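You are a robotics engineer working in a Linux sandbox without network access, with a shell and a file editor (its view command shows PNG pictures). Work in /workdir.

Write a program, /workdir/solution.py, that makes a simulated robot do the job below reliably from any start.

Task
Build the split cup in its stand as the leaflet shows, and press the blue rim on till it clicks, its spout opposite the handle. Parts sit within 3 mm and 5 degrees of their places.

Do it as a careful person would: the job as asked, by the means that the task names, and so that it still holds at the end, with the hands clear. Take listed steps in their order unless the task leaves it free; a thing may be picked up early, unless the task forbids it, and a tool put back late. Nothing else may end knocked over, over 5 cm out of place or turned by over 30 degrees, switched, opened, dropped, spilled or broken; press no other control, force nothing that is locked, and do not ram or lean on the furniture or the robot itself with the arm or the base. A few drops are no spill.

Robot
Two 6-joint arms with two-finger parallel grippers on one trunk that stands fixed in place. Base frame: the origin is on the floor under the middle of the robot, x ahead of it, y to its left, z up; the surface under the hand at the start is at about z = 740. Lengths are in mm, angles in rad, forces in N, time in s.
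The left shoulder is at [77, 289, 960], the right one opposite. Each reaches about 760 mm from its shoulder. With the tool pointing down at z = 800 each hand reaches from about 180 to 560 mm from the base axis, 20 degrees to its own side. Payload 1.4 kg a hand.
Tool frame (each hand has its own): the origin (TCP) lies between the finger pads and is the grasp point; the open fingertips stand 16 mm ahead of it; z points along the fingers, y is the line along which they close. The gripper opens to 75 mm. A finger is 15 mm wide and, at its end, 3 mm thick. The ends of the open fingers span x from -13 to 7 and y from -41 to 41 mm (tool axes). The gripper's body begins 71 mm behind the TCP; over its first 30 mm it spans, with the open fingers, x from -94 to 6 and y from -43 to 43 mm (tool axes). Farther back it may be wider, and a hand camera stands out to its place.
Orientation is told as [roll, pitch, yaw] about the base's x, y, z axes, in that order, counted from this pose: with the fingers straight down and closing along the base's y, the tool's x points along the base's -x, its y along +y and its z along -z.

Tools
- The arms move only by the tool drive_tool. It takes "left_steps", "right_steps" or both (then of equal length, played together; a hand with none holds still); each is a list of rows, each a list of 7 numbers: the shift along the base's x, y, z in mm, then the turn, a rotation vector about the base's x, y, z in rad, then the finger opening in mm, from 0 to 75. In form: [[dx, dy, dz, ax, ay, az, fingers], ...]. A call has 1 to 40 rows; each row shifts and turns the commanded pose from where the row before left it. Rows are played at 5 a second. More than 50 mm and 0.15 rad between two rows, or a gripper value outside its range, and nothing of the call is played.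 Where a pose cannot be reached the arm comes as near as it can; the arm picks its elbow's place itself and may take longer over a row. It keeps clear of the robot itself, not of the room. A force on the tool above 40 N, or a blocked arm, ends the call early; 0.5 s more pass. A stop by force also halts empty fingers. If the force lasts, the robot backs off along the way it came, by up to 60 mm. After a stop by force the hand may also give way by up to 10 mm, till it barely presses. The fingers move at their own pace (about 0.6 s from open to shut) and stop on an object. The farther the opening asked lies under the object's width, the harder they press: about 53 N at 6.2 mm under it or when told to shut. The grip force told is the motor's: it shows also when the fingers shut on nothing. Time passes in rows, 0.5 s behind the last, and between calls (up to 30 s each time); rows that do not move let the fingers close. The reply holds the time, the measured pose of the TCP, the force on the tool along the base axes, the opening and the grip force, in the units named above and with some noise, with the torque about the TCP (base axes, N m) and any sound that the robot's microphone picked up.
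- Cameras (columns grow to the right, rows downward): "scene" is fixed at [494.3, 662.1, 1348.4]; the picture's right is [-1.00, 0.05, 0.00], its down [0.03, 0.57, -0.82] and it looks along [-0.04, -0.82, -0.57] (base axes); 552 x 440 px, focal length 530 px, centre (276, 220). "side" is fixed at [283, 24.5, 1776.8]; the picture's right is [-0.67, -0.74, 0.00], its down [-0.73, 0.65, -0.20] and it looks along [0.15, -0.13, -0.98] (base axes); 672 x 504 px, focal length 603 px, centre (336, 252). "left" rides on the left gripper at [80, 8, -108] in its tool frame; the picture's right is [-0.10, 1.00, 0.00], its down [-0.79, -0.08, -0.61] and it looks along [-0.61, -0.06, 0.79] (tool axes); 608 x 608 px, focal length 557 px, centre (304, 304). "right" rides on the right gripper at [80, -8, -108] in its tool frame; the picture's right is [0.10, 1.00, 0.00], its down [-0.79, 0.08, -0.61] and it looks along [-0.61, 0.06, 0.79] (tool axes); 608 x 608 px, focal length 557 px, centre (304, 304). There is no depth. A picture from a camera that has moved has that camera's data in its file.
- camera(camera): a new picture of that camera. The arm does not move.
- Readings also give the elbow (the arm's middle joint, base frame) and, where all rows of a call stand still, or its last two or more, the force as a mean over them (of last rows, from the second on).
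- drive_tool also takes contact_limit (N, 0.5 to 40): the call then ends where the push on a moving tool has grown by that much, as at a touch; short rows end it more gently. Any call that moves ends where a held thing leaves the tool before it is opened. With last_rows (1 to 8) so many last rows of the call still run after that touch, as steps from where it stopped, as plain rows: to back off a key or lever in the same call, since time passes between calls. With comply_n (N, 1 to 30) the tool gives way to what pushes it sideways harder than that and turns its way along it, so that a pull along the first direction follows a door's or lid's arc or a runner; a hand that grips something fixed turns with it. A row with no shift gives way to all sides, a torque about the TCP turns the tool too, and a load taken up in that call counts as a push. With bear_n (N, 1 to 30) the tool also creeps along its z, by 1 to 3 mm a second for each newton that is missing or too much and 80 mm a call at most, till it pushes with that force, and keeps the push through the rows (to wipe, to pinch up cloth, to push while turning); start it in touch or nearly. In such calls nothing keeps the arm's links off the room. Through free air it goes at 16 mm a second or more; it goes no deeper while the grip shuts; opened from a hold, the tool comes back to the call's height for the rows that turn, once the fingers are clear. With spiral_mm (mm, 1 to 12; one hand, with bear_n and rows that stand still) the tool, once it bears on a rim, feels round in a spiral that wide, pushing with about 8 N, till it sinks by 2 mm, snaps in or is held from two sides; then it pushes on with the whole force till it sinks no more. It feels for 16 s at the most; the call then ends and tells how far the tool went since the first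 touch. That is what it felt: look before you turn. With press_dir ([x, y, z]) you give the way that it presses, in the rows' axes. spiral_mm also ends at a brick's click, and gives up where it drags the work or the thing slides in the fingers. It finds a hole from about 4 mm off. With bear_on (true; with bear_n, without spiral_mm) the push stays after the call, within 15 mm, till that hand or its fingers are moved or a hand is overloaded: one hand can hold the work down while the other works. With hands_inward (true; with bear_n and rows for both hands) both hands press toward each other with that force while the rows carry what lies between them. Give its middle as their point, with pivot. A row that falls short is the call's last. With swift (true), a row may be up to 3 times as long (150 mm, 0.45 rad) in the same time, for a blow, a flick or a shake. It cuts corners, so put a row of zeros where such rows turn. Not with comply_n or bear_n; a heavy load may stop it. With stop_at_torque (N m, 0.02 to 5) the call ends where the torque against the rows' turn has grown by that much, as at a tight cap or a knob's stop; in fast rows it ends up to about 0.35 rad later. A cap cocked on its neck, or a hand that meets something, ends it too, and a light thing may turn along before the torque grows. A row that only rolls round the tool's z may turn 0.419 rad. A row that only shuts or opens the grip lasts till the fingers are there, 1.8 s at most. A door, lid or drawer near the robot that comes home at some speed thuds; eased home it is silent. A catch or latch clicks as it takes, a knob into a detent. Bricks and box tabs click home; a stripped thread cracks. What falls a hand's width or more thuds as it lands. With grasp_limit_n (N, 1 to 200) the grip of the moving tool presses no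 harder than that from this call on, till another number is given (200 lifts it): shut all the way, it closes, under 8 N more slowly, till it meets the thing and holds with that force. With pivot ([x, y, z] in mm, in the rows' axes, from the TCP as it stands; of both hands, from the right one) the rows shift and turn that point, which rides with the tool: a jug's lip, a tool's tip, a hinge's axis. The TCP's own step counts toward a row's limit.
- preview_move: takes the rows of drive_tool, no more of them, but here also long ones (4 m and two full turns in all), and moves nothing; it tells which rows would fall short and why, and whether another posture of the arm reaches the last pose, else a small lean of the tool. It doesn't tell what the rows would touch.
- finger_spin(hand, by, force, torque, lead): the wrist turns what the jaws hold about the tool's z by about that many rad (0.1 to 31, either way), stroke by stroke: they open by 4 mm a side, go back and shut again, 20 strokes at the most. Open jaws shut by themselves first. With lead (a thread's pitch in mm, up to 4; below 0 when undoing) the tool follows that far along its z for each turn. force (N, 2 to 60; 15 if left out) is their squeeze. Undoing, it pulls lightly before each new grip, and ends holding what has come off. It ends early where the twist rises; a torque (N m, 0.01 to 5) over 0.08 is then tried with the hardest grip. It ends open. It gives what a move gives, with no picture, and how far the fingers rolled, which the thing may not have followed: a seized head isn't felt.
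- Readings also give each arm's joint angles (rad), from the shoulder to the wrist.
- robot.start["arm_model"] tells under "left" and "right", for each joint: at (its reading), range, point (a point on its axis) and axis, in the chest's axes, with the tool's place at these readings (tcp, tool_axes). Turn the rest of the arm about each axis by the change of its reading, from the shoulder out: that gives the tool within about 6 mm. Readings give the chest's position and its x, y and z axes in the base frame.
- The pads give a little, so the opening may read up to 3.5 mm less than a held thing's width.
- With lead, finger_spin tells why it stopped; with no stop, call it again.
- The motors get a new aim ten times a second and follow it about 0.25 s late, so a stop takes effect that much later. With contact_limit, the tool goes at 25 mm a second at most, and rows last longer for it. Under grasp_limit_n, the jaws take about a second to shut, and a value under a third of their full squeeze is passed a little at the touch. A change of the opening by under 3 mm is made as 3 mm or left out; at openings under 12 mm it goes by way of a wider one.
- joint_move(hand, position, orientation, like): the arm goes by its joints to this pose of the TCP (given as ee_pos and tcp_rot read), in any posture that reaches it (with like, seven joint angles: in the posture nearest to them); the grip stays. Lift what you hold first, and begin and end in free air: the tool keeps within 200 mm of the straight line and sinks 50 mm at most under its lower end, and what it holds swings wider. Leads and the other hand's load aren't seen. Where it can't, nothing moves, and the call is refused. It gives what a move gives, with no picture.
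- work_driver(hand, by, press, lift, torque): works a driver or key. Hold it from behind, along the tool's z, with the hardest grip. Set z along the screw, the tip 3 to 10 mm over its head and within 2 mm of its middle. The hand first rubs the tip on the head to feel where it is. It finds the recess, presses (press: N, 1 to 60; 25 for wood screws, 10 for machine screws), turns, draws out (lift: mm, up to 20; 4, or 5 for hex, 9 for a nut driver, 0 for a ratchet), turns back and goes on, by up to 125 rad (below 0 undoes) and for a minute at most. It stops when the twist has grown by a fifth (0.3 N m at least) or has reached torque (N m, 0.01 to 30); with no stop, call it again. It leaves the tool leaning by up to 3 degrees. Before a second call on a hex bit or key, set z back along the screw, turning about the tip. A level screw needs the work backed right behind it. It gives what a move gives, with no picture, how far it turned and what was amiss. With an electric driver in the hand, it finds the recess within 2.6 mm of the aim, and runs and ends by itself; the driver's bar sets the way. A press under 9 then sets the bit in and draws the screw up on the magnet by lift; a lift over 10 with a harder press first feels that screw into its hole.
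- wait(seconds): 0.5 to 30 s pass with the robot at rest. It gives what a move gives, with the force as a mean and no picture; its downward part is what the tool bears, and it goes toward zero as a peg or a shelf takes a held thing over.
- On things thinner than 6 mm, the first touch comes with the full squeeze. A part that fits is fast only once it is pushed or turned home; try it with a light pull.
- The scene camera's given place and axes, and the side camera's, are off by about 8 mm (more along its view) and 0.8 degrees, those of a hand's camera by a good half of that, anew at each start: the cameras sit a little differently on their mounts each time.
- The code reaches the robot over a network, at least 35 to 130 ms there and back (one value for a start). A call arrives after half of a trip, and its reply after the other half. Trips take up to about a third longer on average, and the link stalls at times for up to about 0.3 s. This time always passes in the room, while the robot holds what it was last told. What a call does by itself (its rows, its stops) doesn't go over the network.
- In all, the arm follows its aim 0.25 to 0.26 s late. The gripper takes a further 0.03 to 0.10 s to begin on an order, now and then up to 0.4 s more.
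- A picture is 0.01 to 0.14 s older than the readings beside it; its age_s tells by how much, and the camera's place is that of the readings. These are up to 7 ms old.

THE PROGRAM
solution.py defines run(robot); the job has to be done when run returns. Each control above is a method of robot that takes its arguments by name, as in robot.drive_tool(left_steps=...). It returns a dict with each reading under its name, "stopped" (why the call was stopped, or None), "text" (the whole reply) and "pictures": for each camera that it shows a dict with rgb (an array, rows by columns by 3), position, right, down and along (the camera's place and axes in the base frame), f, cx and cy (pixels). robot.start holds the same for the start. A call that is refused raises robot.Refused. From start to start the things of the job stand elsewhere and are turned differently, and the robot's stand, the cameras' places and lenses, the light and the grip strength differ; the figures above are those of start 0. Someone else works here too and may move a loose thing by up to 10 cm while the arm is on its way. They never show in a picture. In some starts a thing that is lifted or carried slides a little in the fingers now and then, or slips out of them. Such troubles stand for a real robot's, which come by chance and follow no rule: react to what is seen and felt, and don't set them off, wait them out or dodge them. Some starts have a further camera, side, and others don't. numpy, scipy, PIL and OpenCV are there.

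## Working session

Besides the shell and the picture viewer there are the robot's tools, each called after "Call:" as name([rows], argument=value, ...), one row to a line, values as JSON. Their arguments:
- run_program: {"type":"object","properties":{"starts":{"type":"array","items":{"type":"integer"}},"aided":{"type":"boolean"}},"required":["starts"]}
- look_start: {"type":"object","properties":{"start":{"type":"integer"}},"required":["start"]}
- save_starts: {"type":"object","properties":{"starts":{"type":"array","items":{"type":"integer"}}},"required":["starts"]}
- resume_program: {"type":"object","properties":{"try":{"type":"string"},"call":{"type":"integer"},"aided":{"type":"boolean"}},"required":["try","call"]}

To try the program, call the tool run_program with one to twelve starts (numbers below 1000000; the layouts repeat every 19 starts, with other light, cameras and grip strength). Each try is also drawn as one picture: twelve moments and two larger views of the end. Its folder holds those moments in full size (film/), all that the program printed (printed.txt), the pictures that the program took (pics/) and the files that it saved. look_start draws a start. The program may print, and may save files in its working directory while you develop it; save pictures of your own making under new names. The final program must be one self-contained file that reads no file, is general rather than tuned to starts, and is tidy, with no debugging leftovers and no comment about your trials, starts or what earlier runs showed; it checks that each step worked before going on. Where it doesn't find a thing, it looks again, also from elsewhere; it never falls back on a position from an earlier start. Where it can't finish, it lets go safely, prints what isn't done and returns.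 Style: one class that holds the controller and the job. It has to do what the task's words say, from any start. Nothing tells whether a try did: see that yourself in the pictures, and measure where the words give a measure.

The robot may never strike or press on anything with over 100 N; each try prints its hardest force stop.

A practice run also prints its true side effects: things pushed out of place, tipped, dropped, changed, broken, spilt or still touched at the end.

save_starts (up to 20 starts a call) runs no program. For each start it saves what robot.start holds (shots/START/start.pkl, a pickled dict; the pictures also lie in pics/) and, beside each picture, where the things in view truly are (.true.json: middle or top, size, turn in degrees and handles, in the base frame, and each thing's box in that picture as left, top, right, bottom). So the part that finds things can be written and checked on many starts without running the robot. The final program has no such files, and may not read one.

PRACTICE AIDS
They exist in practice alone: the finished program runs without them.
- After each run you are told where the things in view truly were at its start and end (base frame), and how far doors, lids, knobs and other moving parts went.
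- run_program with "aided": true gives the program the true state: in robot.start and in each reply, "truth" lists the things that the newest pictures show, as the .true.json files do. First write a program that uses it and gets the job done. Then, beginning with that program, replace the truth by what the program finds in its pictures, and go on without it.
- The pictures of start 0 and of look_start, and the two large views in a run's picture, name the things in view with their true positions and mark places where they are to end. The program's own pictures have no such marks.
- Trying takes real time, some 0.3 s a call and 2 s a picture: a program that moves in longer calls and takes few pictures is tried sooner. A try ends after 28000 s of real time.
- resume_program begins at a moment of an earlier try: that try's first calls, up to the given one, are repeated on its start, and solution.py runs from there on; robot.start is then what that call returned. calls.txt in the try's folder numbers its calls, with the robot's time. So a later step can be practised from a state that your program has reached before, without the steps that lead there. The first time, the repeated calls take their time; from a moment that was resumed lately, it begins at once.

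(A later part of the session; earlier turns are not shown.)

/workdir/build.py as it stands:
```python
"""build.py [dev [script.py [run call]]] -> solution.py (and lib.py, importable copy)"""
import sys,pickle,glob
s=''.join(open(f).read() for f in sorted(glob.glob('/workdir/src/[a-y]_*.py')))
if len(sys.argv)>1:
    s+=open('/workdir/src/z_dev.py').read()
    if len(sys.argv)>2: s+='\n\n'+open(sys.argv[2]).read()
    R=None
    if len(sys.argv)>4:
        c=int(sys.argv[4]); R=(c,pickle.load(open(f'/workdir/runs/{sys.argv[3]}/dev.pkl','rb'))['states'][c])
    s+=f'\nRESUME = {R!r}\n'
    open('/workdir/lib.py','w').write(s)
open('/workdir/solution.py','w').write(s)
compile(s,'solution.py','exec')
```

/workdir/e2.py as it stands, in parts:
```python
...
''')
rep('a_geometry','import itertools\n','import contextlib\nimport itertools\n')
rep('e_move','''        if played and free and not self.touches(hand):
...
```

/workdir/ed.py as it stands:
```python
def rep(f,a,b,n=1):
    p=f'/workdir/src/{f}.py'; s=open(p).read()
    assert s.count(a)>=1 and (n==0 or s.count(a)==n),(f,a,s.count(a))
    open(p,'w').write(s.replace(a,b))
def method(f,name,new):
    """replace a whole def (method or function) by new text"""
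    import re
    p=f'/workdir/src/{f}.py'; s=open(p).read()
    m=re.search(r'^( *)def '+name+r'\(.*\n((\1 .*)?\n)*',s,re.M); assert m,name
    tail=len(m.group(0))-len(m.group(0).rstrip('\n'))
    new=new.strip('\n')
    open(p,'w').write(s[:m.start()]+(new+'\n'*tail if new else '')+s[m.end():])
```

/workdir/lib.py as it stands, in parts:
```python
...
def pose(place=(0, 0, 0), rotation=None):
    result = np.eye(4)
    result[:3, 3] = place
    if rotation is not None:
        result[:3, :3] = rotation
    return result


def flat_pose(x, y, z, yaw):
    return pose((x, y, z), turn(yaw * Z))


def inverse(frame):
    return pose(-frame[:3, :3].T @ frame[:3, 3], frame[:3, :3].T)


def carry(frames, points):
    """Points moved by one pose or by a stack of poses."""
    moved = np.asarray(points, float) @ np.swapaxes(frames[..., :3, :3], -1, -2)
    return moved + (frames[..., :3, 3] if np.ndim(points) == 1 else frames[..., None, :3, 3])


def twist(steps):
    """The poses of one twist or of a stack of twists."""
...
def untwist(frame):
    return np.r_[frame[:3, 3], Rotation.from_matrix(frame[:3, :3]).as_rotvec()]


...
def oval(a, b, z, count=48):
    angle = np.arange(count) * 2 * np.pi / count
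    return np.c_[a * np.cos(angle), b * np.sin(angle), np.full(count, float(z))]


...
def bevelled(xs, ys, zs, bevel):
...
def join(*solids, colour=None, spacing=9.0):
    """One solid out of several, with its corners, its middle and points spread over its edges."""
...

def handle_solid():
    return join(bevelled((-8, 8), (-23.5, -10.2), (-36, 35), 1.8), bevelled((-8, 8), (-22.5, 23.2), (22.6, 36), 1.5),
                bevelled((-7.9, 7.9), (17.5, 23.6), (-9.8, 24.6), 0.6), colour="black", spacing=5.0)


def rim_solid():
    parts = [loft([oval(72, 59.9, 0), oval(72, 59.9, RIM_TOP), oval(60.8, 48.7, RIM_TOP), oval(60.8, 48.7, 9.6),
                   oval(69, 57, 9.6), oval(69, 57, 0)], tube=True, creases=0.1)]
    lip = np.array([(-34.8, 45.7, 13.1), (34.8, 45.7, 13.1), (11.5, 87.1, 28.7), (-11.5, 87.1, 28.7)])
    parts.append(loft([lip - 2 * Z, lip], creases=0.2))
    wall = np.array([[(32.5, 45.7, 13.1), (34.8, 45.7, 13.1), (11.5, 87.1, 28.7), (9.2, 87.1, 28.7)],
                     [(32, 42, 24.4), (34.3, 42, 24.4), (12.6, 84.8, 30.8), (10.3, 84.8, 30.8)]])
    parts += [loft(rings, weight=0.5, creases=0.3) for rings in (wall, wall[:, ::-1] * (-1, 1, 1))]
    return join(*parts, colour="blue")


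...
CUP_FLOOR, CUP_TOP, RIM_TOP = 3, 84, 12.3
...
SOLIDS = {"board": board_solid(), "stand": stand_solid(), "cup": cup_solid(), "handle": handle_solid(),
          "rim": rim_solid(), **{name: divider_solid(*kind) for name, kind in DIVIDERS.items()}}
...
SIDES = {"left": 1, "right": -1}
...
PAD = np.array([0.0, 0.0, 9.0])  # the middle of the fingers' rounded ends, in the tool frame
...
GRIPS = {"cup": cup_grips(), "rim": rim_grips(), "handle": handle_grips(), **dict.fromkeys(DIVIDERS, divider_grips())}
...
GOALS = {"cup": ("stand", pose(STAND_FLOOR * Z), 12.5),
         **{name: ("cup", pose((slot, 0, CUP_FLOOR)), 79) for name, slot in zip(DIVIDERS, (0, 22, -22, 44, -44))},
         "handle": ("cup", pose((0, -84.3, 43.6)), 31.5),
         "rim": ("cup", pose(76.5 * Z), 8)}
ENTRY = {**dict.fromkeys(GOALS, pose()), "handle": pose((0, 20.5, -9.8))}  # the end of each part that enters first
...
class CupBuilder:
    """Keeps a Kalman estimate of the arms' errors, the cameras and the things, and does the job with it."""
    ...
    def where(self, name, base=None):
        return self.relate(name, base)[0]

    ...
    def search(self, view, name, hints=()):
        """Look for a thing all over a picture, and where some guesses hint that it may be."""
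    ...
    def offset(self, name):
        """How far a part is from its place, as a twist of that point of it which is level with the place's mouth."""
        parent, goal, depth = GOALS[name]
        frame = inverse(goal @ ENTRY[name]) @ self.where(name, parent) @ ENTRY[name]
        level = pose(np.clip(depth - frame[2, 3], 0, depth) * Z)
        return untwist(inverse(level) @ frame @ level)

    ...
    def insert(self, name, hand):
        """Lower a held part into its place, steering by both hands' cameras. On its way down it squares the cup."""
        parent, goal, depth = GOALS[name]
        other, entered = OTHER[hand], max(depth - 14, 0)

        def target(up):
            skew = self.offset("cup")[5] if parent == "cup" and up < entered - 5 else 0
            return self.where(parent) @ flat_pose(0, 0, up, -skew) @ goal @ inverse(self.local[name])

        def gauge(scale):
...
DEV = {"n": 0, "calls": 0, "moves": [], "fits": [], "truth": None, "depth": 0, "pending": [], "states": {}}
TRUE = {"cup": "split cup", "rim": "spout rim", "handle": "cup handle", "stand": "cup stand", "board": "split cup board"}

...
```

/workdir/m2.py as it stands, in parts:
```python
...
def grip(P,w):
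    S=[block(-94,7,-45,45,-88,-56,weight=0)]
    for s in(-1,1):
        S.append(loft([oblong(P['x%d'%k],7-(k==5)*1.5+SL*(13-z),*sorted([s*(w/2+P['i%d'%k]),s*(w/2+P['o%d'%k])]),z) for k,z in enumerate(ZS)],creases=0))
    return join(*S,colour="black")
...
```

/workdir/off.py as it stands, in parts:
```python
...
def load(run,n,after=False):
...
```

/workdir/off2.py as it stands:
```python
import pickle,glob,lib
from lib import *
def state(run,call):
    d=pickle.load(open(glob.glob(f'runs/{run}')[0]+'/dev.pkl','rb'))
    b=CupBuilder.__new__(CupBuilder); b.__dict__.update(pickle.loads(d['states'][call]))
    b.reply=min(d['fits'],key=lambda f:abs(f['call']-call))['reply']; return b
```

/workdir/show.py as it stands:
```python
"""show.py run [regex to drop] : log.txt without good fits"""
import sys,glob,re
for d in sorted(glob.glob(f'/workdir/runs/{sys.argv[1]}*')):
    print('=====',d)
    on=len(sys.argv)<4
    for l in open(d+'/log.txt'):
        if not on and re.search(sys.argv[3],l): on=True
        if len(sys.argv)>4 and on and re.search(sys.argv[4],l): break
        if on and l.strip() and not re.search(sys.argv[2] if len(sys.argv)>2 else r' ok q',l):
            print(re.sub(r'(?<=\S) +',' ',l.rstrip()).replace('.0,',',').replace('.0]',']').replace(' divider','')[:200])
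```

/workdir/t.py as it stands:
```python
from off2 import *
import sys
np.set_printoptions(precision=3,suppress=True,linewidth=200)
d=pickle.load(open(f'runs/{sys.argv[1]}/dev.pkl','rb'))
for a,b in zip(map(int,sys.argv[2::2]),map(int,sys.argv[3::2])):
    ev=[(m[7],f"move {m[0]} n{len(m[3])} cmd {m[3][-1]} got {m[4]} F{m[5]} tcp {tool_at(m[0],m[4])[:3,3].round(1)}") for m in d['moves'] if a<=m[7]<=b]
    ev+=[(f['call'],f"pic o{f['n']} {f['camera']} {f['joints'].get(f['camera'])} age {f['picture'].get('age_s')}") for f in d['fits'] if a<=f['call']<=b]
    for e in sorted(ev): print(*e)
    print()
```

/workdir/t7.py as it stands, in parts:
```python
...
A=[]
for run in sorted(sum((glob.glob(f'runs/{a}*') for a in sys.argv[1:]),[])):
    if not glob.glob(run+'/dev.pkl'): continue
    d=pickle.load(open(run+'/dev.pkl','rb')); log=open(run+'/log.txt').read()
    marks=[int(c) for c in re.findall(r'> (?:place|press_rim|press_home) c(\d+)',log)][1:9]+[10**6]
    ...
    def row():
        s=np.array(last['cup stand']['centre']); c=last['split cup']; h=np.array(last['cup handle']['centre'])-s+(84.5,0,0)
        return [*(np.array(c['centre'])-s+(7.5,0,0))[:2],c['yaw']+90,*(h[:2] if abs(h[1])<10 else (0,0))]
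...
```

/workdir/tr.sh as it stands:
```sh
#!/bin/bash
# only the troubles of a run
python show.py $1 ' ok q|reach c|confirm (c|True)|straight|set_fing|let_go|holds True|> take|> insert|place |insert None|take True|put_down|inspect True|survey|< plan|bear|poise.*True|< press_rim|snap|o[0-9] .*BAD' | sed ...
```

```bash
cd /workdir && cat > t8.py <<'EOF'
from off2 import *
import sys,re
np.set_printoptions(precision=1,suppress=True,linewidth=200)
name=sys.argv[1]; TN={'handle':'cup handle','rim':'spout rim'}[name]
E={'left':[],'right':[],'est':[],'cup':[]}; miss=0;n=0
for run in sorted(sum((glob.glob(f'runs/{a}*') for a in sys.argv[2:]),[])):
    if not glob.glob(run+'/dev.pkl'): continue
    d=pickle.load(open(run+'/dev.pkl','rb')); log=open(run+'/log.txt').read()
    m=re.search(r'> insert c(\d+) t\d+ '+name+r'(.*?)> let_go c(\d+)',log,re.S)
    if not m: continue
    last={}
    for f in d['fits']:
        for t in f['reply'].get('truth') or []: last[t['name']]=t
    offs=re.findall(r'holds True w\S+ off \[(.*?)\] true \[(.*?)\]',m[2])
    ups=len(re.findall('< straight',m[2])); n+=1; 
    fs=[f for f in d['fits'] if int(m[1])<f['call']<int(m[3])]
    out=[]
    for f in fs[2:4]:
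        if name in f['fits'] and 'cup' in f['fits']:
            T=inverse(GOALS[name][1]@ENTRY[name])@inverse(f['fits']['cup']['frame'])@f['fits'][name]['frame']@ENTRY[name]
            e=untwist(T)*np.repeat((1,1000),3)-np.array(offs[1][0].split(),float); E[f['camera']].append(e); out.append(e[:3])
    print(run[5:],ups,*out,'off',offs[1][0][:18],'true',offs[1][1],'stand',last['cup stand']['centre'][:2])
for k in('left','right'): print(k,np.mean(E[k],0),np.std(E[k],0))
EOF
python t8.py handle 022 023 024 | sed 's/  */ /g'
```

```text
022_start11 2 [-1.6 1. -0.6] [ 0.4 -0.1 0. ] off -1.4 -0.3 33.8 4. true 471.0, 14.0, 845.0 stand [555.0, 15.0]
022_start18 2 [-1.4 0.6 -1.1] [0.6 0.3 0.4] off -1.4 -0.7 35.8 -2. true 420.0, -34.0, 847.0 stand [505.0, -35.0]
022_start21 2 [-1.6 1.2 -1.4] off 0.2 -1.1 35.9 4. true 420.0, 15.0, 848.0 stand [505.0, 15.0]
022_start25 2 [-1.5 1. -1.1] [ 1.4 0.1 -0. ] off -1.3 -1.1 36.9 5. true 470.0, 16.0, 848.0 stand [555.0, 15.0]
022_start27 4 [ 1.7 1.3 -1.6] [ 0.4 -0.3 -0. ] off 1.5 2.8 33.6 -0. true 423.0, 63.0, 845.0 stand [505.0, 65.0]
022_start31 6 [-1.1 0.7 -1. ] [-0.9 -0.3 0.3] off -0.5 -0.5 34.7 true 469.0, -86.0, 846.0 stand [555.0, -85.0]
022_start32 4 [-1.4 1.2 -1.5] off -0.4 1.4 34.4 -9. true 472.0, -86.0, 846.0 stand [556.0, -85.0]
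022_start36 2 [-0.4 1.5 -1.3] [-0.4 -0.2 -0.1] off -2. -1.7 35. true 471.0, -85.0, 846.0 stand [555.0, -85.0]
023_start101 2 [-2.4 1.3 -2. ] [ 1.5 0.6 -0.2] off -0.7 -0.4 36.9 -4. true 470.0, 17.0, 848.0 stand [555.0, 15.0]
023_start102 2 [-0.8 0.7 -0.9] [ 1.3 0.2 -0. ] off 1.1 -0.9 37.2 5. true 420.0, -37.0, 848.0 stand [505.0, -35.0]
023_start103 2 [ 1.6 1.1 -1.4] off 1.5 0.4 37.2 1. true 420.0, 64.0, 849.0 stand [505.0, 65.0]
023_start104 2 [-1.7 1.2 -1.6] [-0.4 -0.3 0.1] off -0.4 -0.8 37. 2. true 421.0, -35.0, 848.0 stand [505.0, -35.0]
023_start105 2 [-0.5 0.5 -0.5] [ 0.1 -0.1 0. ] off -0.7 0.7 38.8 6. true 421.0, 13.0, 850.0 stand [505.0, 15.0]
023_start106 4 [-1.4 0.8 -0.8] [ 0.5 0. -0.1] off -2.1 0.4 34.4 true 471.0, 16.0, 846.0 stand [555.0, 15.0]
023_start107 2 [-1.9 1.6 -1.2] [-0.5 -0.3 0.3] off 0.2 -1.3 38.1 -9. true 469.0, -88.0, 850.0 stand [555.0, -85.0]
023_start32 2 [-2.1 1.4 -1.5] [-0. 0.1 -0.1] off -1.2 0.8 33.5 true 472.0, -86.0, 845.0 stand [555.0, -85.0]
024_start108 2 [-1.9 1.1 -1.1] [ 0.4 -0.2 0. ] off -0.6 1.6 35.6 -5. true 472.0, -85.0, 847.0 stand [555.0, -85.0]
024_start109 4 [-1.3 1. -1.1] off 0.9 -0.2 37.3 -1. true 420.0, -86.0, 849.0 stand [505.0, -85.0]
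024_start112 2 [-1.1 1.3 -1.4] [ 0.5 -0. -0.1] off 0.3 -0.9 34.9 true 470.0, -86.0, 847.0 stand [555.0, -85.0]
024_start114 2 [1.8 0.8 0.1] [-0.5 2.3 -0.8] off 1. -0.4 37.4 -7. true 420.0, -35.0, 850.0 stand [505.0, -35.0]
024_start115 2 [-0.5 0.3 -0.8] [-0.2 -0.2 0.2] off 0.1 -0.4 36.1 3. true 421.0, -87.0, 847.0 stand [505.0, -85.0]
left [ 0.5 0.1 -0.1 0.9 -0.8 0.2] [0.8 0.5 0.5 2.9 1.5 2.3]
right [-1.2 1. -1.1 -0.3 2.8 0.1] [0.7 0.5 0.4 2.5 3.7 3.7]
```

```bash
cd /workdir && cat > t9.py <<'EOF'
from off2 import *
import sys,collections
D=collections.defaultdict(list)
for run in sorted(sum((glob.glob(f'runs/{a}*') for a in sys.argv[1:]),[])):
    if not glob.glob(run+'/dev.pkl'): continue
    for f in pickle.load(open(run+'/dev.pkl','rb'))['fits']:
        if f['camera'] not in SIDES or f['n']<14: continue
        b=CupBuilder.__new__(CupBuilder); b.__dict__.update(local=f['local'],parent=f['parent'],offsets=f['offsets'],joints=f['joints'],covariance=f['cov'])
        for n,r in f['fits'].items():
            if r['good'] and n in b.local:
                a,c=(np.linalg.norm(carry(T,SOLIDS[n]['middle'])) for T in (r['frame'],b.where(n,f['camera'])))
                p=b.parent[n]; D[n.split()[-1],'own' if p==f['camera']+' tool' else 'other' if 'tool' in p else p].append((a-c,c))
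for k in sorted(D):
    v=np.array(D[k]); print(k,len(v),'median mm %.2f dist %.0f  %% %.2f'%(np.median(v[:,0]),np.median(v[:,1]),100*np.median(v[:,0]/v[:,1])))
EOF
python t9.py 022 023
```

```text
Traceback (most recent call last):
  File "/workdir/t9.py", line 12, in <module>
    p=b.parent[n]; D[n.split()[-1],'own' if p==f['camera']+' tool' else 'other' if 'tool' in p else p].append((a-c,c))
                                                                                   ^^^^^^^^^^^
TypeError: argument of type 'NoneType' is not iterable
```

```bash
cd /workdir && sed -i 's/p=b.parent\[n\];/p=str(b.parent[n]);/' t9.py && python t9.py 022 023
```

```text
('board', 'None') 42 median mm -0.31 dist 513  % -0.06
('cup', 'board') 55 median mm 0.02 dist 171  % 0.01
('cup', 'other') 49 median mm -1.08 dist 279  % -0.39
('cup', 'own') 76 median mm -0.09 dist 163  % -0.06
('cup', 'stand') 1139 median mm -0.66 dist 276  % -0.23
('divider', 'board') 244 median mm 0.52 dist 165  % 0.32
('divider', 'cup') 162 median mm 0.07 dist 297  % 0.03
('divider', 'other') 291 median mm 0.34 dist 283  % 0.12
('divider', 'own') 372 median mm 0.21 dist 153  % 0.13
('handle', 'board') 117 median mm 0.27 dist 173  % 0.18
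('handle', 'cup') 35 median mm 0.44 dist 225  % 0.25
('handle', 'other') 103 median mm 1.79 dist 232  % 0.73
('handle', 'own') 145 median mm 0.06 dist 148  % 0.04
('rim', 'board') 103 median mm 0.40 dist 175  % 0.25
('rim', 'cup') 134 median mm 0.96 dist 198  % 0.50
('rim', 'other') 56 median mm 2.36 dist 297  % 0.80
('rim', 'own') 98 median mm 0.42 dist 165  % 0.27
('stand', 'board') 850 median mm 0.16 dist 313  % 0.06
```

```bash
cd /workdir && cat > e7.py <<'EOF'
from ed import *
method('a_geometry','handle_solid','''
def handle_solid():
    return join(bevelled((-7.8, 7.8), (-23.3, -10.4), (-35.8, 34.8), 1.8),
                bevelled((-7.8, 7.8), (-22.3, 23), (22.8, 35.8), 1.5),
                bevelled((-7.7, 7.7), (17.6, 23.4), (-9.6, 24.6), 0.6), colour="black", spacing=5.0)
''')
rep('a_geometry','oval(72, 59.9, 0), oval(72, 59.9, RIM_TOP), oval(60.8, 48.7, RIM_TOP), oval(60.8, 48.7, 9.6),','oval(71.8, 59.7, 0), oval(71.6, 59.5, RIM_TOP), oval(60.8, 48.7, RIM_TOP), oval(60.8, 48.7, 9.6),')
rep('g_do','''            skew = self.offset("cup")[5] if parent == "cup" and up < entered - 5 else 0
            return self.where(parent) @ flat_pose(0, 0, up, -skew) @ goal @ inverse(self.local[name])
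''','''            astray = self.offset("cup") * (1, 1, 0, 0, 0, 1) * (parent == "cup" and up < entered - 5)
            return self.where(parent) @ twist(-astray) @ pose(up * Z) @ goal @ inverse(self.local[name])
''')
rep('g_do','On its way down it squares the cup.','On its way down it centres the cup.')
EOF
python e7.py && python build.py dev && cp -r src bak/src025
```

```text
(no output)
```

Call:
run_program(starts=[116,117,118,119,120,121,122,123], aided=true)

```text
start 116: the program ran to its end; ended at 472 s after 356 calls; force stops 0; side effects: none; picture: runs/025_start116/film.png
truly, at the start (base frame, mm): split cup middle [602.0, 211.0, 791.0], turned -110.0 degrees; wide divider middle [470.0, -255.0, 801.0], turned -90.0 degrees; medium divider middle [470.0, -135.0, 801.0], turned -90.0 degrees; medium divider middle [470.0, -295.0, 801.0], turned -90.0 degrees; narrow divider middle [470.0, -216.0, 801.0], turned -90.0 degrees; narrow divider middle [470.0, -176.0, 801.0], turned -90.0 degrees; cup handle middle [334.0, 157.0, 748.0], turned 145.0 degrees; spout rim middle [630.0, -191.0, 765.0], turned 0.0 degrees; cup stand middle [505.0, 15.0, 763.0], turned -90.0 degrees; split cup board middle [555.0, 15.0, 777.0], turned -90.0 degrees
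truly, at the end (base frame, mm): split cup middle [499.0, 16.0, 809.0], turned -90.0 degrees; wide divider middle [506.0, 15.0, 823.0], turned -90.0 degrees; medium divider middle [506.0, 38.0, 823.0], turned -90.0 degrees; medium divider middle [506.0, -6.0, 823.0], turned -90.0 degrees; narrow divider middle [507.0, -28.0, 823.0], turned -90.0 degrees; narrow divider middle [508.0, 60.0, 823.0], turned -90.0 degrees; cup handle middle [422.0, 15.0, 812.0], turned -90.0 degrees; spout rim middle [519.0, 16.0, 860.0], turned -88.0 degrees
done ['cup', 'wide divider', 'first medium divider', 'second medium divider', 'first narrow divider', 'second narrow divider', 'handle', 'rim'] calls 356 pics 129 cpu 65 t 471.5

start 117: the program ran to its end; ended at 540 s after 370 calls; force stops 0; side effects: none; picture: runs/025_start117/film.png
truly, at the start (base frame, mm): split cup middle [522.0, 82.0, 791.0], turned 94.0 degrees; wide divider middle [470.0, -405.0, 801.0], turned -90.0 degrees; medium divider middle [470.0, -285.0, 801.0], turned -90.0 degrees; medium divider middle [470.0, -445.0, 801.0], turned -90.0 degrees; narrow divider middle [470.0, -367.0, 801.0], turned -90.0 degrees; narrow divider middle [470.0, -327.0, 801.0], turned -90.0 degrees; cup handle middle [487.0, 233.0, 772.0], turned -176.0 degrees; spout rim middle [630.0, -341.0, 765.0], turned 0.0 degrees; cup stand middle [505.0, -135.0, 763.0], turned -90.0 degrees
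truly, at the end (base frame, mm): split cup middle [498.0, -135.0, 809.0], turned -90.0 degrees; wide divider middle [505.0, -135.0, 823.0], turned -90.0 degrees; medium divider middle [506.0, -113.0, 823.0], turned -90.0 degrees; medium divider middle [506.0, -157.0, 823.0], turned -90.0 degrees; narrow divider middle [506.0, -92.0, 823.0], turned -90.0 degrees; narrow divider middle [507.0, -179.0, 823.0], turned -90.0 degrees; cup handle middle [421.0, -136.0, 812.0], turned -90.0 degrees; spout rim middle [519.0, -135.0, 860.0], turned -90.0 degrees; cup stand middle [505.0, -135.0, 763.0], turned -90.0 degrees
done ['cup', 'wide divider', 'first medium divider', 'second medium divider', 'first narrow divider', 'second narrow divider', 'handle', 'rim'] calls 370 pics 134 cpu 77 t 540.1

start 118: the program ran to its end; ended at 509 s after 364 calls; force stops 0; side effects: none; picture: runs/025_start118/film.png
truly, at the start (base frame, mm): split cup middle [549.0, 207.0, 791.0], turned 10.0 degrees; wide divider middle [470.0, -255.0, 801.0], turned -90.0 degrees; medium divider middle [470.0, -135.0, 801.0], turned -90.0 degrees; medium divider middle [470.0, -295.0, 801.0], turned -90.0 degrees; narrow divider middle [470.0, -217.0, 801.0], turned -90.0 degrees; narrow divider middle [470.0, -177.0, 801.0], turned -90.0 degrees; cup handle middle [476.0, 370.0, 757.0], turned -49.0 degrees; spout rim middle [616.0, -171.0, 765.0], turned -88.0 degrees; cup stand middle [505.0, 15.0, 763.0], turned -90.0 degrees; split cup board middle [555.0, 15.0, 777.0], turned -90.0 degrees
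truly, at the end (base frame, mm): split cup middle [497.0, 14.0, 809.0], turned -89.0 degrees; wide divider middle [505.0, 14.0, 823.0], turned -89.0 degrees; medium divider middle [505.0, 36.0, 823.0], turned -89.0 degrees; medium divider middle [505.0, -7.0, 823.0], turned -89.0 degrees; narrow divider middle [506.0, 58.0, 823.0], turned -90.0 degrees; narrow divider middle [506.0, -30.0, 823.0], turned -89.0 degrees; cup handle middle [421.0, 14.0, 812.0], turned -89.0 degrees; spout rim middle [518.0, 15.0, 860.0], turned -89.0 degrees
done ['cup', 'wide divider', 'first medium divider', 'second medium divider', 'first narrow divider', 'second narrow divider', 'handle', 'rim'] calls 364 pics 134 cpu 70 t 509.3

start 119: the program ran to its end; ended at 565 s after 407 calls; force stops 1, the hardest at 40 N; side effects: none; picture: runs/025_start119/film.png
truly, at the start (base frame, mm): split cup middle [566.0, 150.0, 791.0], turned -2.0 degrees; wide divider middle [470.0, -305.0, 801.0], turned -90.0 degrees; medium divider middle [470.0, -185.0, 801.0], turned -90.0 degrees; medium divider middle [470.0, -345.0, 801.0], turned -90.0 degrees; narrow divider middle [470.0, -267.0, 801.0], turned -90.0 degrees; narrow divider middle [470.0, -227.0, 801.0], turned -90.0 degrees; cup handle middle [471.0, 332.0, 757.0], turned -48.0 degrees; spout rim middle [630.0, -241.0, 765.0], turned 0.0 degrees; cup stand middle [505.0, -35.0, 763.0], turned -90.0 degrees; split cup board middle [555.0, -35.0, 777.0], turned -90.0 degrees
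truly, at the end (base frame, mm): split cup middle [499.0, -35.0, 809.0], turned -90.0 degrees; wide divider middle [507.0, -35.0, 823.0], turned -89.0 degrees; medium divider middle [507.0, -57.0, 823.0], turned -89.0 degrees; medium divider middle [507.0, -13.0, 823.0], turned -90.0 degrees; narrow divider middle [505.0, 9.0, 823.0], turned -90.0 degrees; narrow divider middle [508.0, -79.0, 823.0], turned -89.0 degrees; cup handle middle [422.0, -36.0, 812.0], turned -90.0 degrees; spout rim middle [520.0, -35.0, 860.0], turned -89.0 degrees
done ['cup', 'wide divider', 'first medium divider', 'second medium divider', 'first narrow divider', 'second narrow divider', 'handle', 'rim'] calls 407 pics 155 cpu 89 t 565.2

start 120: the program ran to its end; ended at 559 s after 395 calls; force stops 0; side effects: none; picture: runs/025_start120/film.png
truly, at the start (base frame, mm): split cup middle [575.0, 198.0, 791.0], turned 0.0 degrees; wide divider middle [520.0, -255.0, 801.0], turned -90.0 degrees; medium divider middle [520.0, -135.0, 801.0], turned -90.0 degrees; medium divider middle [520.0, -295.0, 801.0], turned -90.0 degrees; narrow divider middle [520.0, -217.0, 801.0], turned -90.0 degrees; narrow divider middle [520.0, -177.0, 801.0], turned -90.0 degrees; cup handle middle [484.0, 331.0, 757.0], turned -25.0 degrees; spout rim middle [680.0, -191.0, 765.0], turned 0.0 degrees; cup stand middle [555.0, 15.0, 763.0], turned -90.0 degrees; split cup board middle [605.0, 15.0, 777.0], turned -90.0 degrees
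truly, at the end (base frame, mm): split cup middle [547.0, 15.0, 809.0], turned -90.0 degrees; wide divider middle [553.0, 15.0, 823.0], turned -90.0 degrees; medium divider middle [553.0, 36.0, 823.0], turned -90.0 degrees; medium divider middle [555.0, -7.0, 823.0], turned -90.0 degrees; narrow divider middle [555.0, 58.0, 823.0], turned -90.0 degrees; narrow divider middle [554.0, -30.0, 823.0], turned -90.0 degrees; cup handle middle [470.0, 14.0, 812.0], turned -90.0 degrees; spout rim middle [568.0, 15.0, 860.0], turned -90.0 degrees
done ['cup', 'wide divider', 'first medium divider', 'second medium divider', 'first narrow divider', 'second narrow divider', 'handle', 'rim'] calls 395 pics 139 cpu 72 t 559.2

start 121: the program ran to its end; ended at 504 s after 352 calls; force stops 0; side effects: none; picture: runs/025_start121/film.png
truly, at the start (base frame, mm): split cup middle [520.0, 172.0, 791.0], turned -15.0 degrees; wide divider middle [470.0, -305.0, 801.0], turned -90.0 degrees; medium divider middle [470.0, -185.0, 801.0], turned -90.0 degrees; medium divider middle [470.0, -345.0, 801.0], turned -90.0 degrees; narrow divider middle [470.0, -267.0, 801.0], turned -90.0 degrees; narrow divider middle [470.0, -227.0, 801.0], turned -90.0 degrees; cup handle middle [405.0, 204.0, 757.0], turned 33.0 degrees; spout rim middle [619.0, -260.0, 765.0], turned -167.0 degrees; cup stand middle [505.0, -35.0, 763.0], turned -90.0 degrees; split cup board middle [555.0, -35.0, 777.0], turned -90.0 degrees
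truly, at the end (base frame, mm): split cup middle [497.0, -36.0, 809.0], turned -89.0 degrees; wide divider middle [503.0, -36.0, 823.0], turned -89.0 degrees; medium divider middle [505.0, -58.0, 823.0], turned -89.0 degrees; medium divider middle [505.0, -13.0, 823.0], turned -89.0 degrees; narrow divider middle [505.0, 9.0, 823.0], turned -89.0 degrees; narrow divider middle [506.0, -79.0, 823.0], turned -89.0 degrees; cup handle middle [421.0, -37.0, 812.0], turned -89.0 degrees; spout rim middle [518.0, -35.0, 860.0], turned -87.0 degrees
done ['cup', 'wide divider', 'first medium divider', 'second medium divider', 'first narrow divider', 'second narrow divider', 'handle', 'rim'] calls 352 pics 130 cpu 67 t 503.8

start 122: the program ran to its end; ended at 583 s after 396 calls; force stops 0; side effects: none; picture: runs/025_start122/film.png
truly, at the start (base frame, mm): split cup middle [603.0, 245.0, 791.0], turned -76.0 degrees; wide divider middle [470.0, -205.0, 801.0], turned -90.0 degrees; medium divider middle [470.0, -85.0, 801.0], turned -90.0 degrees; medium divider middle [470.0, -245.0, 801.0], turned -90.0 degrees; narrow divider middle [470.0, -167.0, 801.0], turned -90.0 degrees; narrow divider middle [470.0, -127.0, 801.0], turned -90.0 degrees; cup handle middle [362.0, 182.0, 748.0], turned -155.0 degrees; spout rim middle [627.0, -121.0, 765.0], turned 87.0 degrees; cup stand middle [505.0, 65.0, 763.0], turned -90.0 degrees; split cup board middle [555.0, 65.0, 777.0], turned -90.0 degrees
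truly, at the end (base frame, mm): split cup middle [498.0, 65.0, 809.0], turned -90.0 degrees; wide divider middle [504.0, 66.0, 823.0], turned -90.0 degrees; medium divider middle [504.0, 87.0, 823.0], turned -90.0 degrees; medium divider middle [506.0, 44.0, 823.0], turned -90.0 degrees; narrow divider middle [507.0, 109.0, 823.0], turned -90.0 degrees; narrow divider middle [506.0, 22.0, 823.0], turned -90.0 degrees; cup handle middle [422.0, 65.0, 812.0], turned -90.0 degrees; spout rim middle [519.0, 65.0, 860.0], turned -89.0 degrees
done ['cup', 'wide divider', 'first medium divider', 'second medium divider', 'first narrow divider', 'second narrow divider', 'handle', 'rim'] calls 396 pics 139 cpu 75 t 583.1

start 123: the program ran to its end; ended at 515 s after 390 calls; force stops 0; side effects: none; picture: runs/025_start123/film.png
truly, at the start (base frame, mm): split cup middle [557.0, 193.0, 791.0], turned -160.0 degrees; wide divider middle [470.0, -305.0, 801.0], turned -90.0 degrees; medium divider middle [470.0, -185.0, 801.0], turned -90.0 degrees; medium divider middle [470.0, -345.0, 801.0], turned -90.0 degrees; narrow divider middle [470.0, -267.0, 801.0], turned -90.0 degrees; narrow divider middle [470.0, -227.0, 801.0], turned -90.0 degrees; cup handle middle [415.0, 246.0, 757.0], turned 57.0 degrees; spout rim middle [630.0, -241.0, 765.0], turned 0.0 degrees; cup stand middle [505.0, -35.0, 763.0], turned -90.0 degrees; split cup board middle [555.0, -35.0, 777.0], turned -90.0 degrees
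truly, at the end (base frame, mm): split cup middle [497.0, -36.0, 809.0], turned -90.0 degrees; wide divider middle [503.0, -36.0, 823.0], turned -90.0 degrees; medium divider middle [505.0, -58.0, 823.0], turned -90.0 degrees; medium divider middle [505.0, -14.0, 823.0], turned -90.0 degrees; narrow divider middle [505.0, 9.0, 823.0], turned -90.0 degrees; narrow divider middle [506.0, -79.0, 823.0], turned -90.0 degrees; cup handle middle [420.0, -36.0, 812.0], turned -90.0 degrees; spout rim middle [518.0, -35.0, 860.0], turned -87.0 degrees
done ['cup', 'wide divider', 'first medium divider', 'second medium divider', 'first narrow divider', 'second narrow divider', 'handle', 'rim'] calls 390 pics 149 cpu 72 t 514.8
```

```bash
cd /workdir && ./tr.sh 025 230 | grep -v press_rim
```

```text
025_start116
< watch FAILED ('right', array([502.1, 10.6, 779. ]), array([-0.8, -0.5, 0.6]), 240)
025_start117
025_start118
< relax RELAX left c258
< relax RELAX left c260
< relax RELAX left c262
< relax RELAX left c264
< relax RELAX left c266
< relax RELAX left c268
< relax RELAX left c270
025_start119
o12 left cup BAD q0.00 e-inf s0 [ 0. -0. -0. 0. 0. 0.]
!! 267 stopped in row 4 (left hand): the force on the tool passed its limit at 40 N (the readings are from after the stop); the commanded pose is now the measured one []
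< relax RELAX left c268
< take False [328.8 205.3 744.8] true [334, 202, 748] 177.0 90 err [-5.2 3.3 -3.2]
< inspect False off [-3.4 0.8 -0.7 37. 11.9 -1.4] true [422, -37, 812] -89.0 2 err [-1.4 6.1 -5.4]
< relax RELAX right c341
< watch FAILED ('left', array([504. , -32.7, 847.6]), array([-0.5, 0.7, 0.7]), 240)
< inspect False off [-0.8 -7.6 2.8 21.8 38.8 38.5] true [520, -35, 861] -89.0 0 err [-9.1 3.1 -3.3]
025_start120
< relax RELAX left c251
< relax RELAX left c253
< relax RELAX left c255
< relax RELAX left c257
< relax RELAX left c259
< relax RELAX left c261
< relax RELAX left c263
025_start121
025_start122
025_start123
< watch FAILED ('right', array([515.6, -29.2, 779.1]), array([-0.8, -0.5, 0.6]), 240)
< watch FAILED ('left', array([515.8, -29.2, 849. ]), array([-0.5, 0.7, 0.7]), 240)
```

```bash
cd /workdir && python show.py 025_start119 'reach c|> let' '> place.*handle' 'take False' | cut -c1-130 | tail -22; python t.py 025_start119 260 272 | cut -c1-170; python show.py 025_start119 'reach c|> let|set_f' '> insert.*rim' '> press' | cut -c1-130
```

```text
   < straight c249 [-0.7 -0.1 0.7] F[-0.4, -0.4, -3.7]
   o94 left handle ok q0.62 e52 s0 [-0.4 -0.3 -0.3 -6.8 -2.1 -3.1]
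   < holds True w13.2 off [-344.8 32.7 -10. 675. 1442.9 -707.4] true [471, 333, 814] 132.0 90 err [-5.8 3.8 -2.7]
  < take True [465.2 336.8 811.3] true [471, 333, 814] 132.0 90 err [-5.8 3.8 -2.7]
  > put_down c251 t364 handle
   o95 left handle ok q0.64 e56 s1 [-0. -0. 0.1 2.3 -1.8 -4.9]
   < holds True w13.2 off [ -251.3 -127.9 -20.2 -2221.4 -2.9 2199.7] true [334, 202, 808] -77.0 91 err [-4.1 1.4 -1.7]
   < straight c255 [ 1.5 0. -3.3] F[-3.1, 1.1, 7.8]
    < set_fingers left 22.3 -> 22.0 0.0
    < straight c258 [-2.1 0.9 -1.3] F[-0.3, -0.6, -3.8]
  < put_down None [327.6 206.3 746.2] true [334, 203, 748] 177.0 90 err [-6.4 3.3 -1.8]
  > confirm c259 t380 handle
   o96 left stand ok q0.69 e21 s0 [-1.1 0.7 0.1 -0.5 1.5 2.7]
   o96 left board ok q0.82 e26 s0 [ 0.4 0.3 -0.3 3.4 1.7 -4.1]
   o96 left handle ok q0.71 e42 s1 [-23.3 -2.1 -1. -35.7 -10.8 7.4]
  < confirm True [329.9 205.3 744.2] true [334, 203, 748] 177.0 90 err [-4.1 2.3 -3.8]
  < plan left grip18 dir [ -0. -33. -94.] spot None
  > take c261 t383 handle
   o97 left handle ok q0.61 e34 s3 [ 0.3 2.9 0.3 -1. 7.9 -8.6]
   o98 left handle ok q0.64 e43 s1 [ 0.4 0.5 0.2 -2. 3.2 -11.1]
   !! 267 stopped in row 4 (left hand): the force on the tool passed its limit at 40 N (the readings are from after the stop); the
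   < relax RELAX left c268
260 move left n10 cmd [-0.527 -0.121  2.304  0.831  0.218  0.638] got [-0.522 -0.098  2.289  0.822  0.203  0.639] F[6.1, -0.9, 1.0] tcp [283.  240.2 895. ]
261 pic o96 left [-0.522 -0.098  2.287  0.823  0.205  0.638] age 0.035
262 move left n21 cmd [ 0.044  0.354  2.235  0.537 -0.382 -1.569] got [ 0.031  0.336  2.252  0.541 -0.367 -1.56 ] F[-6.0, -0.7, 1.4] tcp [352.  208.2 818.9]
263 pic o97 left [ 0.031  0.333  2.258  0.538 -0.368 -1.562] age 0.038
264 move left n4 cmd [ 0.049  0.443  2.313  0.393 -0.382 -1.566] got [ 0.04   0.421  2.312  0.401 -0.369 -1.564] F[0.7, -0.7, 3.4] tcp [345.4 210.2 786.7]
265 move left n2 cmd [ 0.048  0.438  2.313  0.376 -0.391 -1.566] got [ 0.04   0.421  2.312  0.386 -0.373 -1.564] F[0.6, 0.9, 1.2] tcp [348.6 209.8 787.2]
266 pic o98 left [ 0.04   0.42   2.32   0.38  -0.373 -1.565] age 0.025
268 move left n4 cmd [ 0.033  0.54   2.332  0.263 -0.355 -1.546] got [ 0.04   0.495  2.326  0.311 -0.38  -1.56 ] F[0.3, 0.0, -0.6] tcp [344.9 208.7 766.6]
269 move left n6 cmd [ 0.042  0.271  2.261  0.569 -0.381 -1.56 ] got [ 0.04   0.287  2.277  0.559 -0.38  -1.56 ] F[0.0, 0.6, -3.4] tcp [346.1 208.7 828.6]
270 move left n13 cmd [ 0.569  0.081  2.543  0.7   -0.859 -0.694] got [ 0.562  0.094  2.537  0.693 -0.839 -0.707] F[3.2, 2.4, -2.7] tcp [266.6 261.5 883.3]
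271 pic o99 left [ 0.565  0.091  2.544  0.691 -0.84  -0.7  ] age 0.044
272 move left n13 cmd [ 0.033  0.367  2.25   0.516 -0.376 -1.559] got [ 0.038  0.352  2.265  0.525 -0.39  -1.553] F[-4.8, 2.0, 1.5] tcp [348.5 206.9 814.7]

===== /workdir/runs/025_start119
  > insert c351 t497 rim
   < watch FAILED ('left', array([504. , -32.7, 847.6]), array([-0.5, 0.7, 0.7]), 240)
   o133 right cup ok q0.67 e57 s4 [ 1. -0.4 0.5 13.8 3.3 -7.6]
   o134 side stand ok q0.70 e93 s0 [ 0.7 -1.3 1.2 0.3 -0.5 -0.6]
   o134 side cup ok q0.74 e90 s1 [-0.2 0. 0.7 -4.9 -6.3 5.1]
   o135 scene stand ok q0.72 e63 s0 [ 2.4 -0.5 -0.6 -2.6 3.8 1.2]
   o135 scene cup ok q0.79 e37 s1 [ 1.3 -0.5 0.6 2.5 10.5 -0.8]
   o133 right rim ok q0.49 e42 s1 [-0.7 -1.3 0.3 -1.6 -1.4 5.3]
   o134 side rim ok q0.68 e89 s1 [-2.3 3.3 -1.1 11.5 -1.7 1.4]
   o135 scene rim ok q0.65 e19 s0 [-0.5 0.6 0.4 -0.1 -1.6 -0.3]
   < holds True w11.0 off [-6. 1.7 38.5 19.4 7.6 10.7] true [523, -29, 898] -88.0 1 err [-3.6 2.4 -4.3]
   o136 right stand ok q0.60 e16 s3 [-1.6 -0.7 0.6 3.3 3.6 6.6]
   o136 right cup ok q0.74 e61 s6 [-1.2 -0.1 0.7 -4. 10.9 -4.7]
   o137 side stand ok q0.71 e96 s0 [ 0.3 -0.6 0.6 0.5 -0.6 -1. ]
   o137 side cup ok q0.76 e83 s0 [ 0.4 -0.1 0.1 0.8 4.7 1.1]
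   o138 scene stand ok q0.71 e58 s0 [ 1.7 -0.3 -0.9 -2.7 3.5 1.1]
   o138 scene cup ok q0.79 e11 s0 [-0.3 -0.2 0.4 0.4 0.3 0.3]
   o136 right rim ok q0.59 e40 s1 [-0.7 -1.2 0.2 -3.2 -1.3 -1.4]
   o137 side rim ok q0.62 e72 s3 [ 0. 2.9 -1.1 14.2 2.7 -0.2]
   o138 scene rim ok q0.67 e19 s0 [-0.3 0.4 0.8 -0.1 -1.1 1.3]
   < holds True w11.0 off [ 1.5 -0.3 12.9 0.9 -14.8 -0.5] true [522, -38, 872] -89.0 1 err [-4.1 4. -4.4]
   o139 right stand ok q0.62 e13 s4 [-0.1 0.2 1.1 8.6 2. 1. ]
   o139 right cup ok q0.74 e60 s6 [-0.2 0.4 0.7 -5.1 10.4 -3.3]
   o140 side stand ok q0.69 e92 s0 [ 0.7 -1.2 0.9 -0.4 -0.7 -0.4]
   o140 side cup ok q0.76 e86 s0 [-0.5 0.3 -0.2 1.5 -0.7 -0. ]
   o141 scene stand ok q0.71 e58 s0 [ 1.5 -0.2 -1. -2.6 3. 1. ]
   o141 scene cup ok q0.81 e11 s0 [-0.4 -0.4 0.5 -0.2 0.4 0.5]
   o139 right rim ok q0.57 e38 s1 [-0.6 -1.1 0.1 -2.6 -2.1 -1. ]
   o140 side rim ok q0.66 e82 s2 [-0.8 3.3 -1.3 8.2 -2.5 1. ]
   o141 scene rim ok q0.68 e21 s0 [-0.3 0.5 0.7 -0.5 -1.3 1.1]
   < holds True w11.0 off [-0.4 0.1 14.8 5.6 -8.2 8.7] true [523, -36, 874] -89.0 1 err [-4.3 3.9 -4.5]
   < straight c368 [ 2.2 -0.8 -4.3] F[-1.3, -1.2, 4.8]
   o142 right stand ok q0.62 e19 s2 [ 0.5 -0.3 -0.8 -1.4 -3. 0.4]
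   o142 right cup ok q0.78 e21 s0 [-0.2 0.1 -0.2 -0.5 2. -0.6]
   o143 side stand ok q0.69 e92 s0 [ 0.6 -1. 0.8 -0.1 -0.9 -0.4]
   o143 side cup ok q0.71 e38 s0 [-0. -0.3 0.5 1.6 -0.1 -0.8]
   o144 scene stand ok q0.72 e60 s0 [ 1.3 -0.1 -0.8 -2.1 3.8 0.9]
   o142 right rim ok q0.58 e31 s3 [-0.6 -1.2 0.5 -5.2 -6.6 -0.9]
   o143 side rim ok q0.76 e82 s2 [-1.4 3.7 -0.6 3.1 -7. 1.7]
   o144 scene rim ok q0.65 e18 s0 [ 0.2 -0.3 0.4 1.1 -0.6 -1. ]
   < holds True w11.0 off [-1. -1.7 1.6 -8.2 2.4 5.6] true [521, -35, 862] -89.0 1 err [-4.1 3.4 -5.9]
    < straight c374 [-0.8 -0. -5.6] F[-0.3, -0.3, -3.5]
  < insert None [516.5 -31.9 856.3] true [520, -35, 861] -89.0 0 err [-3.5 3.1 -4.7]
  o146 right cup ok q0.60 e3 s1 [ 0.2 1. 1. 2.8 -0.4 -6.6]
  o146 right rim ok q0.55 e37 s8 [-0.8 -7.2 2.1 31.6 38.3 34.4]
  < inspect False off [-0.8 -7.6 2.8 21.8 38.8 38.5] true [520, -35, 861] -89.0 0 err [-9.1 3.1 -3.3]
  > confirm c377 t520 rim
   o147 right stand ok q0.73 e102 s0 [-0.8 -0.6 0.9 -2.8 2.8 -3.4]
   o147 right cup ok q0.43 e18 s1 [ 0.3 -0.6 -0.8 3.7 -1.5 4.3]
   o147 right board ok q0.75 e30 s0 [-0.3 0.1 -0.2 0.2 2. -1.9]
   o147 right rim ok q0.74 e125 s2 [ 0.3 7.5 22.5 -24.2 -37. -26.4]
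  < confirm True [518.1 -32.7 855.2] true [520, -35, 861] -89.0 0 err [-1.9 2.3 -5.8]
  o149 right stand ok q0.76 e119 s0 [-0.1 -0.2 0.7 -1.6 0.5 -2.2]
  o149 right cup ok q0.68 e41 s1 [ 0. -0.6 1.7 1.7 0.1 3.8]
  o149 right rim ok q0.74 e118 s0 [-0.2 -0.1 -0.1 -0.9 0.9 0.9]
  < inspect True off [-0.1 0. 0.3 -3.3 2.3 6.3] true [520, -35, 861] -89.0 0 err [-1.9 2.4 -6.2]
```

```bash
cd /workdir && cat > t10.py <<'EOF'
from off2 import *
import sys,re
np.set_printoptions(precision=1,suppress=True,linewidth=200)
name=sys.argv[1]
for run in sorted(sum((glob.glob(f'runs/{a}*') for a in sys.argv[2:]),[])):
    if not glob.glob(run+'/dev.pkl'): continue
    d=pickle.load(open(run+'/dev.pkl','rb')); log=open(run+'/log.txt').read()
    for m in re.finditer(r'plan (\w+) grip(\d+) dir (\[.*?\]).*\n +> take c\d+ t\d+ [\w ]*'+name+r'((?:(?!< take)[\s\S])*)< take True.*\n +> (\w+) c(\d+)[\s\S]*?> let_go c(\d+)',log):
        s=pickle.loads(d['states'][int(m[7])]); n=[k for k in s['parent'] if s['parent'][k]==m[1]+' tool' and k in SOLIDS]
        if not n: continue
        g=GRIPS[n[0]][int(m[2])]
        print(run[5:],m[1][0],m[2],m[3],m[5][:3],'want',carry(g['tool'],PAD),'got-want',carry(inverse(s['local'][n[0]]),PAD)-carry(g['tool'],PAD),'miss',np.array(re.findall(r'reach c\d+ \[(.*)\]',m[4])[-1].split(),float)[:3]*(2.5,1.2,2),'TOUCH'*('bear' in m[4] or 'RELAX' in m[4]))
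EOF
python t10.py handle 022 023 025 | sed 's/  */ /g; s/\. / /g'
```

```text
022_start11 l 13 [ -2 35 -94.] put want [ -2 -16.8 4 ] got-want [ 0.5 0.1 -1.3] miss [ 0.8 0.5 -0.4] 
022_start11 l 18 [ 1 -34 -94.] ins want [ -2 -16.8 4 ] got-want [-6.8 -0.1 -0.4] miss [-3.8 -1.6 6.8] TOUCH
022_start18 l 13 [ 29 18 -94.] put want [ -2 -16.8 4 ] got-want [0.5 0.2 2 ] miss [-2.2 -1.7 1 ] 
022_start18 l 18 [ 1 -34 -94.] ins want [ -2 -16.8 4 ] got-want [-5.7 -0.2 -0.9] miss [-5.8 -0.5 6.4] TOUCH
022_start21 l 18 [-17 -30 -94.] ins want [ -2 -16.8 4 ] got-want [-6.3 -0 -3 ] miss [-4.5 -3.6 4.6] TOUCH
022_start25 l 17 [ 22 44 -87.] ins want [ -2 -16.8 4 ] got-want [-8.3 -0.2 -1.4] miss [-9.5 -4.4 6.2] TOUCH
022_start27 l 138 [ 3 -34 -94.] put want [ 2 -16.8 -14 ] got-want [ 0.2 -0.1 -0.2] miss [ 0.2 -0.1 -0.2] 
022_start27 r 107 [ 1 -34 -94.] ins want [ 2 -16.8 4 ] got-want [ 4.8 -0.1 -1.9] miss [-3.5 -0.4 4.8] TOUCH
022_start31 l 13 [ 33 4 -94.] put want [ -2 -16.8 4 ] got-want [ 0.2 -0.1 0.7] miss [-1.5 0.1 1 ] 
022_start31 l 18 [-17 -30 -94.] ins want [ -2 -16.8 4 ] got-want [-5.8 -0.2 -0.5] miss [-2.8 0 7.2] TOUCH
022_start32 l 4 [ 1 1 -100.] put want [-2 5.8 29.3] got-want [2.3 3.7 0.2] miss [ 0 0.6 -0.6] 
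022_start32 l 18 [-30 -17 -94.] ins want [ -2 -16.8 4 ] got-want [-5 -0 -2.9] miss [-4 -2.6 4.4] TOUCH
022_start36 l 1 [ 11 -23 -97.] put want [-2 2.8 29.3] got-want [-0.6 -1.4 0.9] miss [ 0.5 -1 -0.4] TOUCH
022_start36 l 18 [-30 21 -93.] ins want [ -2 -16.8 4 ] got-want [-6.7 -0.1 -1.3] miss [-3.2 0.1 5.6] TOUCH
023_start101 l 17 [ 21 45 -87.] ins want [ -2 -16.8 4 ] got-want [-11.4 -0.3 2.7] miss [-13.8 -5.2 6.6] TOUCH
023_start102 l 20 [ -2 1 -100.] put want [ -2 -16.8 4 ] got-want [ 0.8 -0 -1.3] miss [-1 -0.4 -0.6] 
023_start102 l 38 [ 0 -3 -100.] put want [ -2 -16.8 -14 ] got-want [ 1.1 -0.1 -0.3] miss [ 0.2 0.4 -0.8] 
023_start102 l 35 [ -0 -52 -86.] ins want [ -2 -16.8 -14 ] got-want [-3.3 -0 -3.4] miss [-5.2 -2.8 2.8] TOUCH
023_start103 l 138 [ 4 -33 -94.] put want [ 2 -16.8 -14 ] got-want [ 0.3 -0.1 1 ] miss [-1.8 3.6 0.4] 
023_start103 r 107 [ 1 -33 -94.] ins want [ 2 -16.8 4 ] got-want [ 4.7 -0.2 -1.6] miss [-3 -2.2 5 ] TOUCH
023_start104 l 5 [ -1 -26 -97.] put want [-2 4.2 29.3] got-want [ 0.4 -0.6 -0.1] miss [0.2 1.1 0.6] 
023_start104 l 18 [-33 0 -94.] ins want [ -2 -16.8 4 ] got-want [-6 -0.1 -1.1] miss [-3 0.5 6.2] TOUCH
023_start105 l 21 [ 18 5 -98.] put want [ -2 -16.8 4 ] got-want [ 0.4 -0 -0.4] miss [-0.5 -1.1 0.4] 
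023_start105 l 18 [ 0 -36 -93.] ins want [ -2 -16.8 4 ] got-want [-6.1 -0.1 -0.7] miss [-3 -1.4 6.8] TOUCH
023_start106 l 13 [ -2 34 -94.] put want [ -2 -16.8 4 ] got-want [0.8 0 0.5] miss [ 0.5 -2 -0.6] 
023_start106 l 11 [ 1 1 -100.] put want [ -2 -16.8 4 ] got-want [ 2 -0.2 -0.9] miss [ 0.5 0.5 -1.6] 
023_start106 l 0 [ 0 -0 -100.] put want [-2 1.2 29.3] got-want [-0.4 -2.7 0.6] miss [-1 -0.8 0.4] 
023_start106 l 0 [ 1 -3 -100.] put want [-2 1.2 29.3] got-want [-0.5 -3.1 0.6] miss [-1.8 -0.2 -0.2] 
023_start106 l 18 [ -1 34 -94.] ins want [ -2 -16.8 4 ] got-want [-6.2 -0.1 -0.9] miss [-3 2.3 6 ] TOUCH
023_start107 l 13 [ 33 4 -94.] put want [ -2 -16.8 4 ] got-want [ 0.3 -0 -3.1] miss [ 2.8 -0.6 -1.4] 
023_start107 l 18 [-16 -29 -94.] ins want [ -2 -16.8 4 ] got-want [-4.3 -0 -1.5] miss [-3 -3.4 4.8] TOUCH
023_start32 l 56 [ 0 0 -100.] put want [ -2 -16.8 -28 ] got-want [ 1.5 0 -0.6] miss [ 0 0.6 -1 ] 
023_start32 l 18 [ 1 34 -94.] ins want [ -2 -16.8 4 ] got-want [-4.4 -0.2 -0.5] miss [-3 -0.5 6 ] TOUCH
025_start116 l 18 [-19 -28 -94.] ins want [ -2 -16.8 4 ] got-want [-5.9 -0.2 -1.3] miss [-2.8 -2.6 5.4] TOUCH
025_start117 l 217 [ 0 -49 -87.] put want [ 0 -16 4.] got-want [0.2 1.5 0 ] miss [-0.2 0.7 -1.2] 
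025_start117 r 235 [ -1 50 -87.] ins want [ 0 -6 29.] got-want [0.1 0.5 0 ] miss [-0.2 -0.5 0.2] 
025_start118 l 13 [ 28 22 -94.] put want [ -2 -16.8 4 ] got-want [ 0.2 0.3 -0.7] miss [ 0.8 0.8 -0.4] 
025_start118 l 18 [ -1 -33 -94.] ins want [ -2 -16.8 4 ] got-want [-7 -0.1 -1.4] miss [-6 -3.7 5.4] TOUCH
025_start119 l 31 [ 27 21 -94.] put want [ -2 -16.8 -14 ] got-want [ 0.3 0.3 -0.2] miss [-0.5 -0.8 0 ] 
025_start119 l 18 [ 0 -36 -93.] ins want [ -2 -16.8 4 ] got-want [-5.1 0.1 -1.8] miss [-6.2 0.8 5.4] TOUCH
025_start120 l 17 [ 20 45 -87.] ins want [ -2 -16.8 4 ] got-want [-11 -0.5 1.8] miss [-11.2 -5.4 6.4] TOUCH
025_start121 l 18 [-34 6 -94.] ins want [ -2 -16.8 4 ] got-want [-3.4 -0.3 -4 ] miss [-4.5 -0.5 2.6] 
025_start122 l 138 [ 1 -32 -95.] put want [ 2 -16.8 -14 ] got-want [-0 0.3 -0.2] miss [-0.2 1 -0 ] 
025_start122 r 107 [ -1 -34 -94.] ins want [ 2 -16.8 4 ] got-want [ 5 -0.3 -1.2] miss [-3 0.2 4.2] TOUCH
025_start123 l 5 [ -2 -24 -97.] put want [-2 4.2 29.3] got-want [ 1.4 -1.1 -0.7] miss [ 0.5 -0.1 -0.8] 
025_start123 l 18 [-33 2 -94.] ins want [ -2 -16.8 4 ] got-want [-5.2 -0.3 -0.6] miss [-2 -0.2 4.6] TOUCH
```

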